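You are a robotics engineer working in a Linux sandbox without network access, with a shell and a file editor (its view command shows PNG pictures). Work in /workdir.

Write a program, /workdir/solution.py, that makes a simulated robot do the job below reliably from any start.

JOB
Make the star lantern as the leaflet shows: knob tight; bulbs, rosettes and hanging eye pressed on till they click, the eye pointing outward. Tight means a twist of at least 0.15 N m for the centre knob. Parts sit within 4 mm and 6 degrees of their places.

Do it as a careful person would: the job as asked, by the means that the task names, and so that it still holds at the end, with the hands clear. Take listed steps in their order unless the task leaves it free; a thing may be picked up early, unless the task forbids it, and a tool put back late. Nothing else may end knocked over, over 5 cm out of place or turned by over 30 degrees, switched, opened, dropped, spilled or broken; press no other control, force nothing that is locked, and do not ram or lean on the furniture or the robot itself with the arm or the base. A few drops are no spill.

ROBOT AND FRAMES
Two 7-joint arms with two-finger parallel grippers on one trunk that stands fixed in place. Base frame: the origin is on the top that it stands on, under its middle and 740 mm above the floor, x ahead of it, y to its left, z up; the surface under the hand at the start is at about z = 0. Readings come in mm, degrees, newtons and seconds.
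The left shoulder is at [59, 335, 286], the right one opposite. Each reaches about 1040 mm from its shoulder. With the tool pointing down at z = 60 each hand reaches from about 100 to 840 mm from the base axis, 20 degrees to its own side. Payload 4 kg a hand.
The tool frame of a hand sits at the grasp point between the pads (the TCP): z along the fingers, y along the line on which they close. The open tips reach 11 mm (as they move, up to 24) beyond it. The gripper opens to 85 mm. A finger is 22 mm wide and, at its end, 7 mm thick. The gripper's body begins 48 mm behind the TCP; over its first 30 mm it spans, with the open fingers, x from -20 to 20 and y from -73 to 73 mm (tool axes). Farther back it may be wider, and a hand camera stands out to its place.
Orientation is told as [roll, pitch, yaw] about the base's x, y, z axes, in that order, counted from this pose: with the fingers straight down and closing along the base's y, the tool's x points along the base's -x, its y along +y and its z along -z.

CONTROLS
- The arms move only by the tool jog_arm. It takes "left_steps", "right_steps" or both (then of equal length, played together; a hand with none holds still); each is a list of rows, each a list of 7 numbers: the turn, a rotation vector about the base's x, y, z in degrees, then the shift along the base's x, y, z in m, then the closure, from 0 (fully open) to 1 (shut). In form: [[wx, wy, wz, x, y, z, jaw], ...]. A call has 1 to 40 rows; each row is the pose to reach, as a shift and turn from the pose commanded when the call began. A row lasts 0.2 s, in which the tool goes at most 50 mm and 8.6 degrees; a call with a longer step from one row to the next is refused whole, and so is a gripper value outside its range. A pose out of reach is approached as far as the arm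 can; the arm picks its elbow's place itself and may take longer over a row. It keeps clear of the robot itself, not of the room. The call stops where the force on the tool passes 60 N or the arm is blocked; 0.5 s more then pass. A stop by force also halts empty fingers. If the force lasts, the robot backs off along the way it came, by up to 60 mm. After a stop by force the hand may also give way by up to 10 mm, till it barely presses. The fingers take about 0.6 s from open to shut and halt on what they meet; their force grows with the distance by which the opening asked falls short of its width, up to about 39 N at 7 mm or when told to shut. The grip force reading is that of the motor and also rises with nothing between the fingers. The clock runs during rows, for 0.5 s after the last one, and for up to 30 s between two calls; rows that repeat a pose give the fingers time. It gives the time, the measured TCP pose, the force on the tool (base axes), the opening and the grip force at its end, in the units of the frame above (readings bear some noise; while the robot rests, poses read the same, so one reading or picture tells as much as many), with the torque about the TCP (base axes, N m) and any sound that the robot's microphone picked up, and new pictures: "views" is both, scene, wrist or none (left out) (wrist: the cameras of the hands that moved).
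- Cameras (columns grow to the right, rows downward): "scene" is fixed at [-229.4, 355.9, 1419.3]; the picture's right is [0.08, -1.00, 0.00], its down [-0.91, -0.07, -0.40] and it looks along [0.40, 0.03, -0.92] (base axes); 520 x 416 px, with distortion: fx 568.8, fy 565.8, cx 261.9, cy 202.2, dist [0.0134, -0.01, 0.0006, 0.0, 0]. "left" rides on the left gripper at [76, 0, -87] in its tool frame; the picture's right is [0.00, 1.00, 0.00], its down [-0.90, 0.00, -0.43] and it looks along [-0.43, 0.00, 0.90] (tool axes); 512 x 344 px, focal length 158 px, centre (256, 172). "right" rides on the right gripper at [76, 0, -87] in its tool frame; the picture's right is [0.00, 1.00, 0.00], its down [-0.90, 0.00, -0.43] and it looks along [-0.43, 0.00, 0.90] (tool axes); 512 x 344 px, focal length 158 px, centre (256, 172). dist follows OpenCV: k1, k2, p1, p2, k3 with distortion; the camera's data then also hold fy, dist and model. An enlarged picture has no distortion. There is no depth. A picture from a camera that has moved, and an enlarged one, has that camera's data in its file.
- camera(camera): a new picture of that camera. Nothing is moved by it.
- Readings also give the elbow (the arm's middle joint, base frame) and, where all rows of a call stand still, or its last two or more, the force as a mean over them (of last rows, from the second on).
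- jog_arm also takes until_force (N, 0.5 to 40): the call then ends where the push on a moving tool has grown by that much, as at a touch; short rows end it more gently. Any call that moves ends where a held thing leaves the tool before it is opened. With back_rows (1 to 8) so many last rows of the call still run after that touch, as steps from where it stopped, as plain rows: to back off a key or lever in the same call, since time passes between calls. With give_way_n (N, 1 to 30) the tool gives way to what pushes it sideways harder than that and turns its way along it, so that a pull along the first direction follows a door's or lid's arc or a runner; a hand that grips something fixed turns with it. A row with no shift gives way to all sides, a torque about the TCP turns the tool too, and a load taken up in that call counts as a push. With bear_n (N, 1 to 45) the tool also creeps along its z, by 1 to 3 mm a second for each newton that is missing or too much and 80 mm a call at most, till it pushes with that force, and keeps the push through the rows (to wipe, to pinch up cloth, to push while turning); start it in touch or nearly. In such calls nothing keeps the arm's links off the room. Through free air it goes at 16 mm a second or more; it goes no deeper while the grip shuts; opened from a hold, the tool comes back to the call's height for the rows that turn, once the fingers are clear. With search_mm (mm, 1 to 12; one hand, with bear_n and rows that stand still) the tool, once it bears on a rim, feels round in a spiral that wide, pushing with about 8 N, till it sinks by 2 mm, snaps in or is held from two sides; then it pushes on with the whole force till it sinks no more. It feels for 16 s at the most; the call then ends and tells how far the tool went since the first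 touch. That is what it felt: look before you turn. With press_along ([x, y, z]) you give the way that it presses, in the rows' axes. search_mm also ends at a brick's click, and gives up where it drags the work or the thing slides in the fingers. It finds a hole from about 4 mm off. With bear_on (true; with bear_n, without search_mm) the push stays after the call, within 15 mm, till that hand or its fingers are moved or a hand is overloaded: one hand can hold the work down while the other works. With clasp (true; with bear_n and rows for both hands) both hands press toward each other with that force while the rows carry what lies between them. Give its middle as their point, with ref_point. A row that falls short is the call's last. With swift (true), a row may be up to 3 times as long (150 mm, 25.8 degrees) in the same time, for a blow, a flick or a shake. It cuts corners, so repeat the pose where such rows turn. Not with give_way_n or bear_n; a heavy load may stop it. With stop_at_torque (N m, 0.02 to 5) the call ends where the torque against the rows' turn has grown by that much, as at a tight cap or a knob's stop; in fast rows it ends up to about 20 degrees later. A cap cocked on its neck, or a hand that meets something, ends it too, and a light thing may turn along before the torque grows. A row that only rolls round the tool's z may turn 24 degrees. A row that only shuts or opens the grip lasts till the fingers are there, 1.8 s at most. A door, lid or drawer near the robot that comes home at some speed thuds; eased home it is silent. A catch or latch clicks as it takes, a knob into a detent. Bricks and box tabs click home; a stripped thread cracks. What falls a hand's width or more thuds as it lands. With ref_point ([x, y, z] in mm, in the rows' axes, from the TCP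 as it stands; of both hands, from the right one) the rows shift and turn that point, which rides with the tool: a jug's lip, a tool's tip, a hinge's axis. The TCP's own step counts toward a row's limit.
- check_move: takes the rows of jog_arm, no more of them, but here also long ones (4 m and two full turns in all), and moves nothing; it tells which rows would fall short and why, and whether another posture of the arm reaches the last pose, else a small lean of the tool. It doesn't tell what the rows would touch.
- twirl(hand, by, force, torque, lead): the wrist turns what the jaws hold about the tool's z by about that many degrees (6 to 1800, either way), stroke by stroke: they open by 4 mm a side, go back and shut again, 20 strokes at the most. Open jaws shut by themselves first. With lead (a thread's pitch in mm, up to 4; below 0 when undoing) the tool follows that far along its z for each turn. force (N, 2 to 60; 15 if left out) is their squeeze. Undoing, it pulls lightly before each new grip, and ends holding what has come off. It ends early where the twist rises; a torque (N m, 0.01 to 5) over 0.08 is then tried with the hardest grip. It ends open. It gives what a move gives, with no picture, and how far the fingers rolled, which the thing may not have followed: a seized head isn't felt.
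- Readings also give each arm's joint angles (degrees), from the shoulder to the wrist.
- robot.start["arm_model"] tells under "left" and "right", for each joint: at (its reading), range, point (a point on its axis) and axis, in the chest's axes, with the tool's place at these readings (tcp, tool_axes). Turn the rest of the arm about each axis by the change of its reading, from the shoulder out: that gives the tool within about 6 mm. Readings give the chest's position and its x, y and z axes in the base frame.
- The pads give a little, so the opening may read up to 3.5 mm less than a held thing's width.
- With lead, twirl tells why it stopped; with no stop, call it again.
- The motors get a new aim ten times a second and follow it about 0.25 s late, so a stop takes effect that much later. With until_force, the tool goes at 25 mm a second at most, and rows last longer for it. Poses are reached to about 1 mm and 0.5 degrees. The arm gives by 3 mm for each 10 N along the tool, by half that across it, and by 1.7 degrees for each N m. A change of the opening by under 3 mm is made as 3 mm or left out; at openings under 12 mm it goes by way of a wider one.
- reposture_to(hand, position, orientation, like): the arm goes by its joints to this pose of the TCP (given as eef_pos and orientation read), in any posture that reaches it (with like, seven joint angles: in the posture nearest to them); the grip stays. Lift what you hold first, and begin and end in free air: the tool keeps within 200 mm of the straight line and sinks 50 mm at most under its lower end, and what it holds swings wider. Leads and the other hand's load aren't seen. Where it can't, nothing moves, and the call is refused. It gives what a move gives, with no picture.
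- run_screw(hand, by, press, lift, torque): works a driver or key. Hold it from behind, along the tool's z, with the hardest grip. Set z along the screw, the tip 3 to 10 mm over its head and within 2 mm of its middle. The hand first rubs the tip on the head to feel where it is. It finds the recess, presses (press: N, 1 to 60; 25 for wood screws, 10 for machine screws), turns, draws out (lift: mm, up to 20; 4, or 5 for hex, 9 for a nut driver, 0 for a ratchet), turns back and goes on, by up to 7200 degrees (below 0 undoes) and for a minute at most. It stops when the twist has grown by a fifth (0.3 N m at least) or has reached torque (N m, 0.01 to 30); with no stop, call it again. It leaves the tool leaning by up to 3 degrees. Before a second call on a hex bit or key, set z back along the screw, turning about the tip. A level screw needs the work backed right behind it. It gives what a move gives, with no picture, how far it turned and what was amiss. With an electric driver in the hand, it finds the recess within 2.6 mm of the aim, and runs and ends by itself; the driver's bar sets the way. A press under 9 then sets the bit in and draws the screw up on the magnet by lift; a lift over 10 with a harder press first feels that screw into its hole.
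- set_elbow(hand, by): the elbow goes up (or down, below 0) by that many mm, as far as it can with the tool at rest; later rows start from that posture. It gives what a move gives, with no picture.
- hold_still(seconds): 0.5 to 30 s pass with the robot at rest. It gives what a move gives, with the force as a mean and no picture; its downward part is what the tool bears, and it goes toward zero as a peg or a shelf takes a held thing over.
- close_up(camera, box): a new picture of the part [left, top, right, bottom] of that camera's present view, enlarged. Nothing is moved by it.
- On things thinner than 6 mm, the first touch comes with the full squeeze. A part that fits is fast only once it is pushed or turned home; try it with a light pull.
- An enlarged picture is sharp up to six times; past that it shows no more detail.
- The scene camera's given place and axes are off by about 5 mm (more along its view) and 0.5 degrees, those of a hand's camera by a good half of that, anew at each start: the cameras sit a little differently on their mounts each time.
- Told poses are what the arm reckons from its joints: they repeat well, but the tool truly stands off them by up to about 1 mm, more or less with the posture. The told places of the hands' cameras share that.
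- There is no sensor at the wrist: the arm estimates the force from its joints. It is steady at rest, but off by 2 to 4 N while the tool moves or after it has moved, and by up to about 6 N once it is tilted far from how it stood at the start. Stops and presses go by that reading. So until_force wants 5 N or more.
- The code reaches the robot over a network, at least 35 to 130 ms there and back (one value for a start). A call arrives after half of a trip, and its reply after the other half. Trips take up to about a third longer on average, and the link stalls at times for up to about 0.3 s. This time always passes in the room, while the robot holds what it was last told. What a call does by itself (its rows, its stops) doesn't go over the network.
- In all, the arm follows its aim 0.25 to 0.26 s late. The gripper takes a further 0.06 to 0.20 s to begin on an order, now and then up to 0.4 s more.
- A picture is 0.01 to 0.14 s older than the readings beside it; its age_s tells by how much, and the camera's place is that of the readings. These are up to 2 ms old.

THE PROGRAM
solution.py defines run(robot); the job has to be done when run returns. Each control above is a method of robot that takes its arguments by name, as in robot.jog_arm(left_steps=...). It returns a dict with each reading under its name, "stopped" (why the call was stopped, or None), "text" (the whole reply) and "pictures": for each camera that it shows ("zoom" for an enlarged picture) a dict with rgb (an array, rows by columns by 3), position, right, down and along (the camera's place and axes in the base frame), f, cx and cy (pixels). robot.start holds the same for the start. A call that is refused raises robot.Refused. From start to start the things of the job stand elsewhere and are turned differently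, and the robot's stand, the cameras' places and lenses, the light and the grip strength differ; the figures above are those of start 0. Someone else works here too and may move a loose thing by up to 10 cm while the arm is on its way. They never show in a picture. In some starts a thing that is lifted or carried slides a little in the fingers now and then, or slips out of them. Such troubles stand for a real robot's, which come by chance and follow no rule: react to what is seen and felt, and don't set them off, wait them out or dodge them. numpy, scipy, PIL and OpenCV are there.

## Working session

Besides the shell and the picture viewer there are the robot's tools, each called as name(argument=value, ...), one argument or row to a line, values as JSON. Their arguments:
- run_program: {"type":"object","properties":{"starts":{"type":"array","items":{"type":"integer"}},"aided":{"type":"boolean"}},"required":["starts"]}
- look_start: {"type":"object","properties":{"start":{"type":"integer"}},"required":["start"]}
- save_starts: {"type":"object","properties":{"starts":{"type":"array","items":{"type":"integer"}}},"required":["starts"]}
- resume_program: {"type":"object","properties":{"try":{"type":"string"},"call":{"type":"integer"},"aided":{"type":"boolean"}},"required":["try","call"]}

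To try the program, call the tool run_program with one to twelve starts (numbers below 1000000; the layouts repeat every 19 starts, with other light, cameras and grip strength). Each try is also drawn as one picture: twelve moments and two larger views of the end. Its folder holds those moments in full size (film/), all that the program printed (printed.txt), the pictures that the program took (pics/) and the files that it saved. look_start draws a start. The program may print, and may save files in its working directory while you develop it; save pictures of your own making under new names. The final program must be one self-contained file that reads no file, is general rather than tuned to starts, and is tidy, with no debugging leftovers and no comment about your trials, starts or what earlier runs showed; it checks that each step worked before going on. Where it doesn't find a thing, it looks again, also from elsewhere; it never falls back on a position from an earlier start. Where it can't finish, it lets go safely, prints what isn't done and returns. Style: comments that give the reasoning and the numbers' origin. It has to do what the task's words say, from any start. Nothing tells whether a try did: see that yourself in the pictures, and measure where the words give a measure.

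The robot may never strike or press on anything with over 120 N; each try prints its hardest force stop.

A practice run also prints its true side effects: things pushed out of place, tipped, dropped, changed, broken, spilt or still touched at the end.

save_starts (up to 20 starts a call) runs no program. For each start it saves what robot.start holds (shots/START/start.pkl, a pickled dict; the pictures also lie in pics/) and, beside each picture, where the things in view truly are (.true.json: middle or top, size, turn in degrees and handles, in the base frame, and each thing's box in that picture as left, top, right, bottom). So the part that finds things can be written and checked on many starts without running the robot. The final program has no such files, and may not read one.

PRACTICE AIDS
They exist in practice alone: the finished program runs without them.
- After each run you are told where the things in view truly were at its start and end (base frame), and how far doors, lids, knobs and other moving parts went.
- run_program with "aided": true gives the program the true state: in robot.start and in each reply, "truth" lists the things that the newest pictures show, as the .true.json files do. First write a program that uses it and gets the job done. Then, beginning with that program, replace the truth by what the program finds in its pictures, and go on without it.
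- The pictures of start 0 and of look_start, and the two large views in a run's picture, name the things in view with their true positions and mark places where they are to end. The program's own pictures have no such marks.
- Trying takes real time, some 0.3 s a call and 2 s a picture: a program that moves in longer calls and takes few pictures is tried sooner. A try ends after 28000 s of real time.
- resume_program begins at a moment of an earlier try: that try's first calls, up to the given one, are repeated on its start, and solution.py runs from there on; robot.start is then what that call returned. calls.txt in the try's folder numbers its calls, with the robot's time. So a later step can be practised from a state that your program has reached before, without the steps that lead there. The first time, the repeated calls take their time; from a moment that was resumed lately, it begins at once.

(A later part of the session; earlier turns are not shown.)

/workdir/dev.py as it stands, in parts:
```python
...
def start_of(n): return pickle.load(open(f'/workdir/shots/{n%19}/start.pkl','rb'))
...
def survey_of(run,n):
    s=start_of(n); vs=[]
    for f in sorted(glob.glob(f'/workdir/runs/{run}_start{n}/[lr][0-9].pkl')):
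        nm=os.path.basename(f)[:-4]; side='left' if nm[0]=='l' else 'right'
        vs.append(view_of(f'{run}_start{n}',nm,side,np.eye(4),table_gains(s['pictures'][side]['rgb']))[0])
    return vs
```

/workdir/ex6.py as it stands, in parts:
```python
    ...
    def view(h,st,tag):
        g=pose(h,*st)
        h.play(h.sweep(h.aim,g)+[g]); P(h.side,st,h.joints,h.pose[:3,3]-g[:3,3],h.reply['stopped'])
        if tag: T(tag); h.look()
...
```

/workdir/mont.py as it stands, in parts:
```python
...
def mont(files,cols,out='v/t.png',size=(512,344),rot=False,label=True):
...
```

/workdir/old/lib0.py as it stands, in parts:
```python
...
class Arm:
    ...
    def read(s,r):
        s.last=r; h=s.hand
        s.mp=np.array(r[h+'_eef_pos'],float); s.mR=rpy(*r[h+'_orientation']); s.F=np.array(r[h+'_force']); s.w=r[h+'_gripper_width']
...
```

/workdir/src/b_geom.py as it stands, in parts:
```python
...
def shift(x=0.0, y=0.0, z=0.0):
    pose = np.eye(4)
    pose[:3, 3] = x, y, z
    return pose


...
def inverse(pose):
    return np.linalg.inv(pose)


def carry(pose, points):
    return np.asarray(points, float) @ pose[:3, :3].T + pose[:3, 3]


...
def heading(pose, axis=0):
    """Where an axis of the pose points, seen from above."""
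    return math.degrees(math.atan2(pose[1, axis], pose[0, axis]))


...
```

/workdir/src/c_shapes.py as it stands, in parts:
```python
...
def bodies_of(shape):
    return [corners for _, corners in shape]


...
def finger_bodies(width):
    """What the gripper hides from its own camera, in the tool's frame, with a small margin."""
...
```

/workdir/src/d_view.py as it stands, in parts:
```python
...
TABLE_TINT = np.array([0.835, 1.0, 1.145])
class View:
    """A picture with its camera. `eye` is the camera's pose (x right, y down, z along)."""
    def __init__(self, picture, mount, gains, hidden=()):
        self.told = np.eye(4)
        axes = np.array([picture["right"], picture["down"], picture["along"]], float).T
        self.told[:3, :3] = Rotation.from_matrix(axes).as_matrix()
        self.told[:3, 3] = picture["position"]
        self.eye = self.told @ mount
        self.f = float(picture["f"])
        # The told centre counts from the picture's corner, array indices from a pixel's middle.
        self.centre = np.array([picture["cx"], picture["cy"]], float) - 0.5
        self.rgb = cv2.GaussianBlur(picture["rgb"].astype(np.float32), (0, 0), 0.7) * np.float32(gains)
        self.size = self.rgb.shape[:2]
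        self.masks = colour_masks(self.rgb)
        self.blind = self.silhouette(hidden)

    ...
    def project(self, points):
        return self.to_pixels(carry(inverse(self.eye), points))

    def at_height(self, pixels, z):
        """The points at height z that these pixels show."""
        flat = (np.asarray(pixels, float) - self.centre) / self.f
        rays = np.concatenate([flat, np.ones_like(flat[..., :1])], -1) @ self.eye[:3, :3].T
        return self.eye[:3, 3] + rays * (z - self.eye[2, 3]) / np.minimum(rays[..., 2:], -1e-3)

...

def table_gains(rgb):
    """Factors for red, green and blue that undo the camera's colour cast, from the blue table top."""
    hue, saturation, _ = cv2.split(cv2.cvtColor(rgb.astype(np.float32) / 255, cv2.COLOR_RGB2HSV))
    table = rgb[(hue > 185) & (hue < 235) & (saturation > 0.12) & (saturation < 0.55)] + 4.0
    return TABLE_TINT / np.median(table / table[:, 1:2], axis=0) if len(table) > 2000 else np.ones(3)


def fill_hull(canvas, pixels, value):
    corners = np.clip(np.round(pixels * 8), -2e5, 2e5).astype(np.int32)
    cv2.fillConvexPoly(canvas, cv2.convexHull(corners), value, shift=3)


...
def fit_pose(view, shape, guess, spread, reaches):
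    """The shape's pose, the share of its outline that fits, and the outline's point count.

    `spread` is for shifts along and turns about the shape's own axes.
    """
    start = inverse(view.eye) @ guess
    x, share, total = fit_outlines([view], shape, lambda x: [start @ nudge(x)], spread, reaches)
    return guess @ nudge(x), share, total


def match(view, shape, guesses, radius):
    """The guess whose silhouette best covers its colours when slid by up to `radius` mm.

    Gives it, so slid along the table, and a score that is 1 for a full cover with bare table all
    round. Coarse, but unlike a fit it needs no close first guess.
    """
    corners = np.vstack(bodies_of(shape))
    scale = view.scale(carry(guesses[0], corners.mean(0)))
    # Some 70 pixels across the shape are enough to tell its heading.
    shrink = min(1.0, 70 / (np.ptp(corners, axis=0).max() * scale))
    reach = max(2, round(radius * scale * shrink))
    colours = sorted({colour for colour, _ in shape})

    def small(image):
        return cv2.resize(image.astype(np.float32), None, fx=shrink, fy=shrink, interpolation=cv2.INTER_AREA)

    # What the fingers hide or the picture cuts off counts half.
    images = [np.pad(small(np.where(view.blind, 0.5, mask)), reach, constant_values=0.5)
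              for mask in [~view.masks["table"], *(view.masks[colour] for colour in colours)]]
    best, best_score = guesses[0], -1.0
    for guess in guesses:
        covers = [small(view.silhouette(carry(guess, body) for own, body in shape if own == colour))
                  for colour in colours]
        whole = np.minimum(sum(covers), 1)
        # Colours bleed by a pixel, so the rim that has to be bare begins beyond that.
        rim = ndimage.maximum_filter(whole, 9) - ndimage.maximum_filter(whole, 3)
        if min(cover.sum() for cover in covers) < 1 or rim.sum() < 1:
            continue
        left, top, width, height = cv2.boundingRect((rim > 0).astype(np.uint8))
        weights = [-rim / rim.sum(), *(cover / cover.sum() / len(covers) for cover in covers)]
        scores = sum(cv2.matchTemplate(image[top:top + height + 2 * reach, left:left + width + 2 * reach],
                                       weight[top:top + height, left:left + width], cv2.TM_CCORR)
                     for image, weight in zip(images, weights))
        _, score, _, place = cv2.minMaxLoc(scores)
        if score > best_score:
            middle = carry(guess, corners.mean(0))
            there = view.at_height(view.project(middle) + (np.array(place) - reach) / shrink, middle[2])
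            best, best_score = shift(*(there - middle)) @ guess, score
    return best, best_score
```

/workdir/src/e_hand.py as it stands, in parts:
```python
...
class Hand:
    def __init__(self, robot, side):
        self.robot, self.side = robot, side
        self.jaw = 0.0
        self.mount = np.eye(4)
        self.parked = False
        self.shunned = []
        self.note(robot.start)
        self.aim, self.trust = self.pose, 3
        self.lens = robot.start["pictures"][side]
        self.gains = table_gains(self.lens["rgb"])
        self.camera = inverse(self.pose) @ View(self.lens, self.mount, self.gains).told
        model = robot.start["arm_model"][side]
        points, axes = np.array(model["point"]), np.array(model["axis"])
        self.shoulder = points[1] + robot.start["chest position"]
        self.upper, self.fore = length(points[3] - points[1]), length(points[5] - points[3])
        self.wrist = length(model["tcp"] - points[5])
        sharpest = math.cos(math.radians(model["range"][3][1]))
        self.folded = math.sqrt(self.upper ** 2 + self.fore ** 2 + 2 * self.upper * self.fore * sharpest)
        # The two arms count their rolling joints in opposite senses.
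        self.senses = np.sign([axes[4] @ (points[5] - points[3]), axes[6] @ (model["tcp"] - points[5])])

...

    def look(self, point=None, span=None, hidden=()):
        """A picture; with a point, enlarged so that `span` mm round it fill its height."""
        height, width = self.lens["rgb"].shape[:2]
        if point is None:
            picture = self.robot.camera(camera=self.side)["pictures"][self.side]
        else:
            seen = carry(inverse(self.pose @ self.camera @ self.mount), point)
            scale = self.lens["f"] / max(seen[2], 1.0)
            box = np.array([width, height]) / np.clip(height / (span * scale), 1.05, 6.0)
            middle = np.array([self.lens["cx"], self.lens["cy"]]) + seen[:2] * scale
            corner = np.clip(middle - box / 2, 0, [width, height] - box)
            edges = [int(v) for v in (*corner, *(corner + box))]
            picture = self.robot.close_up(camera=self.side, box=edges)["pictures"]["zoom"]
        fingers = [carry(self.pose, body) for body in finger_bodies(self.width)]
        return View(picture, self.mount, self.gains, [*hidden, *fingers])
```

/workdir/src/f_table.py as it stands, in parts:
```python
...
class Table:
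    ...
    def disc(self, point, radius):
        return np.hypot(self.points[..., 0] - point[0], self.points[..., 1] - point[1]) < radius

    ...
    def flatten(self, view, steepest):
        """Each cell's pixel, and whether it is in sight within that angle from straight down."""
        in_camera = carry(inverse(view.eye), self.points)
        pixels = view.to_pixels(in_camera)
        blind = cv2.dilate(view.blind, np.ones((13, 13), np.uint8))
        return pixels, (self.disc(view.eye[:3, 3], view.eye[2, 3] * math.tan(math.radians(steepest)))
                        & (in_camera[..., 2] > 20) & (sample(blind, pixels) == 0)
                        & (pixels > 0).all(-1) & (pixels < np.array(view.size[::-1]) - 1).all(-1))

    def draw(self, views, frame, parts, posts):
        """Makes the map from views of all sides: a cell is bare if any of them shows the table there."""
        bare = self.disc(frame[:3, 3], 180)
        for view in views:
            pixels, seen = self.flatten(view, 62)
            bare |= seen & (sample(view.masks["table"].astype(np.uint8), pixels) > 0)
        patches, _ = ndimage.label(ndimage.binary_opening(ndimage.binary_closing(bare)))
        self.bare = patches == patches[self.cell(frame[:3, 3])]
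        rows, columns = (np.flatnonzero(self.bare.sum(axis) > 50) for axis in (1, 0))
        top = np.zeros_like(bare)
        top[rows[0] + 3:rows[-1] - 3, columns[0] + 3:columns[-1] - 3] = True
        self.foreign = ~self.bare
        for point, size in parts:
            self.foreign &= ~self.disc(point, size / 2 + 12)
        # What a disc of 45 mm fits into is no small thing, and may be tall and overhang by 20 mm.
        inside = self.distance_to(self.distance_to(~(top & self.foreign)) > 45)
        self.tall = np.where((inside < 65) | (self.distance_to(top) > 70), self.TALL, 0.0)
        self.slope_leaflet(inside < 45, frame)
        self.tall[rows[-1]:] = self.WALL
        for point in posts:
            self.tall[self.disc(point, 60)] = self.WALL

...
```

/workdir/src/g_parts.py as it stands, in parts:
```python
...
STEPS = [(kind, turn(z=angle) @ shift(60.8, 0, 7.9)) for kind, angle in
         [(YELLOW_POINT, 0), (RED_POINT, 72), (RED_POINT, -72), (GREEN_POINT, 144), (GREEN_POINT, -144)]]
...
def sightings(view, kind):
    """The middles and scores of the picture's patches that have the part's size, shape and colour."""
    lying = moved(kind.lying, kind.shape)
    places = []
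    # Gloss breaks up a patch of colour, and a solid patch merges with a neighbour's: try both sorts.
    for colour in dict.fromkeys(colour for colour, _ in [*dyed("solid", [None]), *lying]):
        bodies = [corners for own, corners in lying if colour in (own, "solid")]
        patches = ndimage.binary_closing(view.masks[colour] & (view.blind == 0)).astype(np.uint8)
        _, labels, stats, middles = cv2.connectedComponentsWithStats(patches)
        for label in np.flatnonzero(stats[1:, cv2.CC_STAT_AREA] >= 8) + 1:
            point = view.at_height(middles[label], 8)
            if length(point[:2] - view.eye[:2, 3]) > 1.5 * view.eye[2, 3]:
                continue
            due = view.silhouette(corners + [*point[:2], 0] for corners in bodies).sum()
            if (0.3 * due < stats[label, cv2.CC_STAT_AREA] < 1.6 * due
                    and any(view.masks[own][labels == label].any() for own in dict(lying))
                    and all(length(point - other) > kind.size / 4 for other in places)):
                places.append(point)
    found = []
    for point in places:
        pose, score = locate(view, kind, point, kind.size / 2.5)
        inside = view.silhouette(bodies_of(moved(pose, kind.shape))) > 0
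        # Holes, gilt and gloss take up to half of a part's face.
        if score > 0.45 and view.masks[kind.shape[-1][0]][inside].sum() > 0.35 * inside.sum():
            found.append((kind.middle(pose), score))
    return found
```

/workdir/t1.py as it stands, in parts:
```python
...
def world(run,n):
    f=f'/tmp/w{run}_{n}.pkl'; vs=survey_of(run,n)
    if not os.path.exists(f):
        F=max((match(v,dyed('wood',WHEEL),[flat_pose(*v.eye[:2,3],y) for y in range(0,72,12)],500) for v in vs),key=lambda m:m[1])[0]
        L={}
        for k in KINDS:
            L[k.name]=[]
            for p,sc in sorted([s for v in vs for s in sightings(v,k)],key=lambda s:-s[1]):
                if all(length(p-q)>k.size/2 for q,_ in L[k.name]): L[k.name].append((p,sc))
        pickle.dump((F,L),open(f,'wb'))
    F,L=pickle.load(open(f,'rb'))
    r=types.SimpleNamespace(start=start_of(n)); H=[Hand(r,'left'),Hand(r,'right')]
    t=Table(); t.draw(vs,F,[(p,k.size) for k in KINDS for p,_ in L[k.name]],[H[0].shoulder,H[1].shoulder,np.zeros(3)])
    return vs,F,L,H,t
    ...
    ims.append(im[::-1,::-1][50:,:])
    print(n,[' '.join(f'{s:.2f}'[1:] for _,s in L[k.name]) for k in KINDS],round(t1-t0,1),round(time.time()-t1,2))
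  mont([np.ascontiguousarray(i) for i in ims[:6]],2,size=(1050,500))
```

View /workdir/v/t.png

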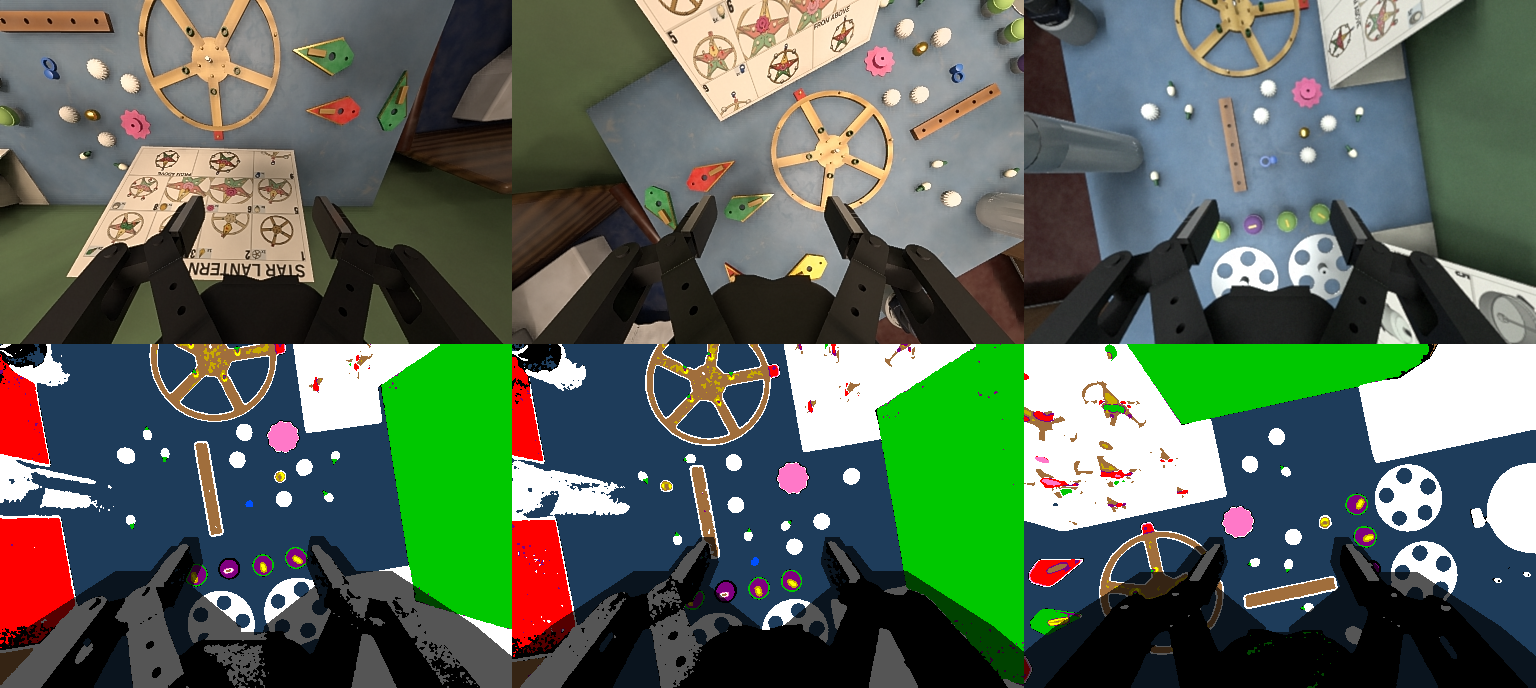

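```bash
cd /workdir && python3 - <<'EOF'
s=open('src/d_view.py').read()
a=s.index('def table_gains'); b=s.index('def fill_hull')
s=s[:a]+'''def table_gains(view):
    """Factors for red, green and blue that undo the colour cast of a camera that is over the table.

    The commonest colour below it, short of the leaflets, is the table's.
    """
    points = view.at_height(np.moveaxis(np.indices(view.size)[::-1], 0, -1), 0)
    below = (np.linalg.norm(points[..., :2] - view.eye[:2, 3], axis=-1) < 250) & (points[..., 0] < 540)
    colours = view.rgb[below & (view.blind == 0)] + 4
    ratios = np.log(colours / colours[:, 1:2])
    common = np.median(ratios, 0)
    for spread in (0.2, 0.1, 0.05):
        common = np.average(ratios, 0, np.exp(-((ratios - common) ** 2).sum(1) / spread ** 2) + 1e-9)
    return TABLE_TINT / np.exp(common)


'''+s[b:]
a=s.index('    corners = np.vstack(bodies_of(shape))\n    scale')
s=s[:a]+'''    corners = np.vstack(bodies_of(shape))
    scale = view.scale(carry(guesses[0], corners.mean(0)))
    # Some 70 pixels across the shape are enough to tell its heading.
    shrink = min(1.0, 70 / (np.ptp(corners, axis=0).max() * scale))
    reach = max(2, round(radius * scale * shrink))
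    colours = sorted({colour for colour, _ in shape})
    seen = np.array([view.project(carry(guess, corners)) for guess in guesses])
    seen = (np.clip(seen, -1000, 1500) + 0.5) * shrink - 0.5
    origin = np.floor(seen.min((0, 1))) - 5
    width, height = (seen.max((0, 1)) + 7 - origin).astype(int)

    def window(mask):
        """What the fingers hide or the picture cuts off counts half."""
        image = cv2.resize(np.where(view.blind, np.float32(0.5), mask), None, fx=shrink, fy=shrink,
                           interpolation=cv2.INTER_AREA)
        return cv2.warpAffine(image, np.column_stack([np.eye(2), reach - origin]),
                              (width + 2 * reach, height + 2 * reach), borderValue=0.5)

    images = [window(~view.masks["table"]), *(window(view.masks[colour]) for colour in colours)]
    ends = np.cumsum([len(body) for _, body in shape])
    best, best_score = guesses[0], -1.0
    for guess, pixels in zip(guesses, seen):
        canvas = np.zeros((height, width), np.uint8)
        for (colour, _), body in zip(shape, np.split(pixels - origin, ends)):
            fill_hull(canvas, body, colours.index(colour) + 1)
        # Colours bleed by a pixel, so the rim that has to be bare begins beyond that.
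        rim = (cv2.dilate(canvas, np.ones((9, 9))) > 0) & (cv2.dilate(canvas, np.ones((3, 3))) == 0)
        areas = [(rim, -1.0), *((canvas == k + 1, 1 / len(colours)) for k in range(len(colours)))]
        scores = sum(cv2.matchTemplate(image, area.astype(np.float32), cv2.TM_CCORR) * (weight / max(area.sum(), 1))
                     for image, (area, weight) in zip(images, areas))
        _, score, _, place = cv2.minMaxLoc(scores)
        if score > best_score:
            middle = carry(guess, corners.mean(0))
            there = view.at_height(view.project(middle) + (np.array(place) - reach) / shrink, middle[2])
            best, best_score = shift(*(there - middle)) @ guess, score
    return best, best_score


'''
s=s.replace('''        self.eye = self.told @ mount
''','''        self.eye = self.told @ mount
        self.inward = inverse(self.eye)
''').replace('carry(inverse(self.eye), point','carry(self.inward, point').replace('start = inverse(view.eye) @ guess','start = view.inward @ guess')
open('src/d_view.py','w').write(s)
s=open('src/f_table.py').read().replace('carry(inverse(view.eye), self.points)','carry(view.inward, self.points)')
s=s.replace('''        for point, size in parts:
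            self.foreign &= ~self.disc(point, size / 2 + 12)''','''        for point, size in parts:
            self.foreign &= ~self.disc(point, size / 2 + 12)''')
open('src/f_table.py','w').write(s)
s=open('src/e_hand.py').read()
s=s.replace('''        self.gains = table_gains(self.lens["rgb"])
        self.camera = inverse(self.pose) @ View(self.lens, self.mount, self.gains).told
''','''        first = View(self.lens, self.mount, np.ones(3), self.fingers())
        self.camera, self.gains = inverse(self.pose) @ first.told, table_gains(first)
''')
s=s.replace('''        fingers = [carry(self.pose, body) for body in finger_bodies(self.width)]
        return View(picture, self.mount, self.gains, [*hidden, *fingers])''','''        return View(picture, self.mount, self.gains, [*hidden, *self.fingers()])''')
s=s.replace('''    def look(self,''','''    def fingers(self):
        return [carry(self.pose, body) for body in finger_bodies(self.width)]

    def look(self,''')
open('src/e_hand.py','w').write(s)
s=open('src/g_parts.py').read()
s=s.replace("if (0.3 * due < stats","if (0.2 * due < stats").replace("if score > 0.45 and view.masks[kind.shape[-1][0]][inside].sum() > 0.35 * inside.sum():","if score > 0.25 and view.masks[kind.shape[-1][0]][inside].sum() > 0.3 * inside.sum():")
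s=s.replace("# Holes, gilt and gloss take up to half of a part's face.","# Holes, gilt and gloss leave about half of a part's face in its colour.")
open('src/g_parts.py','w').write(s)
s=open('dev.py').read()
s=s.replace("table_gains(s['pictures'][side]['rgb'])","Hand(types.SimpleNamespace(start=s),side).gains")
open('dev.py','w').write(s)
s=open('t1.py').read()
s=s.replace("' '.join(f'{s:.2f}'[1:] for _,s in L[k.name])","' '.join(f'{min(s,.99):.2f}'[1:] for _,s in L[k.name][:2+sum(kk is k for kk,_ in STEPS)])").replace("for p,_ in L[k.name]],","for p,_ in L[k.name][:sum(kk is k for kk,_ in STEPS)]],")
s=s.replace("  mont([np","  if 0: mont([np")
open('t1.py','w').write(s)
EOF
python3 -c "
from dev import *
for n in range(19): print(n,*[Hand(types.SimpleNamespace(start=start_of(n)),s).gains[::2] for s in ('left','right')],end=' | ')
"; echo; rm /tmp/w0*.pkl; python3 t1.py
```

```text
0 [0.99 1.02] [1.01 1.02] | 1 [0.97 1.02] [0.98 1.03] | 2 [0.99 1.03] [0.95 1.05] | 3 [0.94 1.04] [0.97 1.  ] | 4 [0.98 1.02] [0.97 1.02] | 5 [0.96 1.03] [0.98 1.02] | 6 [0.99 1.  ] [0.98 1.  ] | 7 [0.98 1.03] [0.93 1.06] | 8 [0.95 1.02] [0.95 1.05] | 9 [0.98 1.02] [0.95 1.01] | 10 [0.86 1.13] [1.   0.99] | 11 [0.98 0.99] [0.99 0.98] | 12 [0.94 1.04] [0.96 1.04] | 13 [0.97 1.02] [1.03 1.  ] | 14 [0.95 1.02] [0.98 0.99] | 15 [0.97 1.02] [0.99 0.99] | 16 [0.94 1.04] [0.97 1.01] | 17 [1.02 0.99] [0.97 1.  ] | 18 [0.89 1.05] [0.98 1.  ] | 
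0 ['.97', '.99 .95 .34', '.95 .89 .27', '.74 .72 .72 .71 .71 .41 .40', '.87', '.95 .56 .52', '.93 .93 .89 .87 .84 .58 .53', '.90 .27'] 6.1 0.09
10 ['.99', '.99 .91', '.96 .87', '.82 .77 .71 .69 .65 .65 .41', '.94', '.93 .92 .56', '.95 .95 .92 .91 .85 .55 .52', '.90 .40'] 6.9 0.08
18 ['.90', '.98 .89', '.94 .93 .36 .34', '.68 .66 .65 .64 .48 .40 .36', '.96', '.95 .59 .57', '.93 .91 .90 .87 .81 .74 .56', '.88'] 5.9 0.08
11 ['.99', '.99 .94', '.96 .90', '.70 .67 .66 .66 .65 .40 .40', '.97', '.82 .58 .56', '.93 .89 .86 .85 .79 .70 .34', '.92 .52'] 6.1 0.08
12 ['.92', '.95 .94', '.90 .87', '.77 .76 .75 .68 .54 .40 .37', '.94', '.94 .57 .56', '.93 .93 .89 .87 .86 .37 .35', '.95'] 6.6 0.08
13 ['.98', '.96 .88', '.88 .84', '.70 .68 .68 .67 .67 .37 .36', '.97', '.91 .56 .55', '.91 .89 .88 .87 .85 .33 .32', '.91 .34 .27'] 6.3 0.08
14 ['.91', '.97 .91', '.94 .91 .28', '.70 .69 .65 .61 .55 .41 .30', '.97', '.86 .55 .54', '.96 .93 .93 .90 .89 .52 .51', '.44 .34 .32'] 6.4 0.09
16 ['.98', '.98 .88 .28', '.95 .93', '.75 .74 .73 .73 .70 .41 .38', '.92', '.88 .57 .56', '.90 .88 .87 .81 .80 .36 .32', '.78 .34 .31'] 6.8 0.08
17 ['.92', '.99 .95', '.97 .96', '.76 .74 .72 .68 .68 .66 .41', '.89', '.86 .84 .60', '.97 .94 .92 .91 .89 .36 .35', '.90 .47 .38'] 6.7 0.08
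1 ['.98', '.88 .87', '.96 .96 .28', '.80 .70 .69 .64 .64 .40 .40', '.94', '.81 .52 .52', '.98 .96 .91 .82 .81 .72 .46', '.92 .30'] 4.8 0.09
2 ['.94', '.99 .93', '.97 .97', '.81 .71 .70 .69 .65 .37 .35', '.92', '.82 .58 .58', '.97 .93 .90 .79 .73 .72 .37', '.90 .41 .30'] 5.3 0.08
3 ['.67', '.97 .89', '.96 .92', '.73 .70 .70 .63 .59 .46 .35', '.93', '.62 .61 .58', '.99 .98 .96 .96 .87 .70 .68', '.98 .25'] 5.5 0.09
4 ['.91', '.99 .92', '.93 .92', '.75 .72 .68 .66 .60 .38 .37', '.88', '.99 .59 .56', '.98 .95 .83 .82 .80 .68 .48', '.91'] 4.8 0.09
5 ['.96', '.99 .98', '.88 .88', '.75 .67 .65 .62 .57 .44 .40', '.88', '.88 .58 .58', '.97 .92 .90 .80 .75 .73 .39', '.95'] 5.4 0.08
6 ['.92', '.91 .88', '.96 .95 .28', '.72 .68 .67 .65 .65 .36 .29', '.95', '.99 .58 .55', '.96 .93 .92 .90 .79 .74 .67', '.32'] 4.6 0.09
7 ['.98', '.91 .91', '.91 .87', '.71 .70 .69 .66 .41 .40 .34', '.94', '.99 .58 .54', '.97 .91 .91 .81 .76 .72 .63', '.99'] 4.5 0.08
8 ['.94', '.99 .89 .32', '.93 .82 .44', '.73 .70 .70 .69 .42 .40 .35', '.99', '.99 .57 .52', '.94 .92 .90 .88 .63 .51 .37', '.97 .27'] 5.3 0.09
9 ['.99', '.99 .90', '.95 .88', '.75 .70 .67 .57 .57 .43 .39', '.97', '.92 .61 .54', '.93 .92 .90 .89 .87 .40 .38', '.98 .36'] 5.1 0.08
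```

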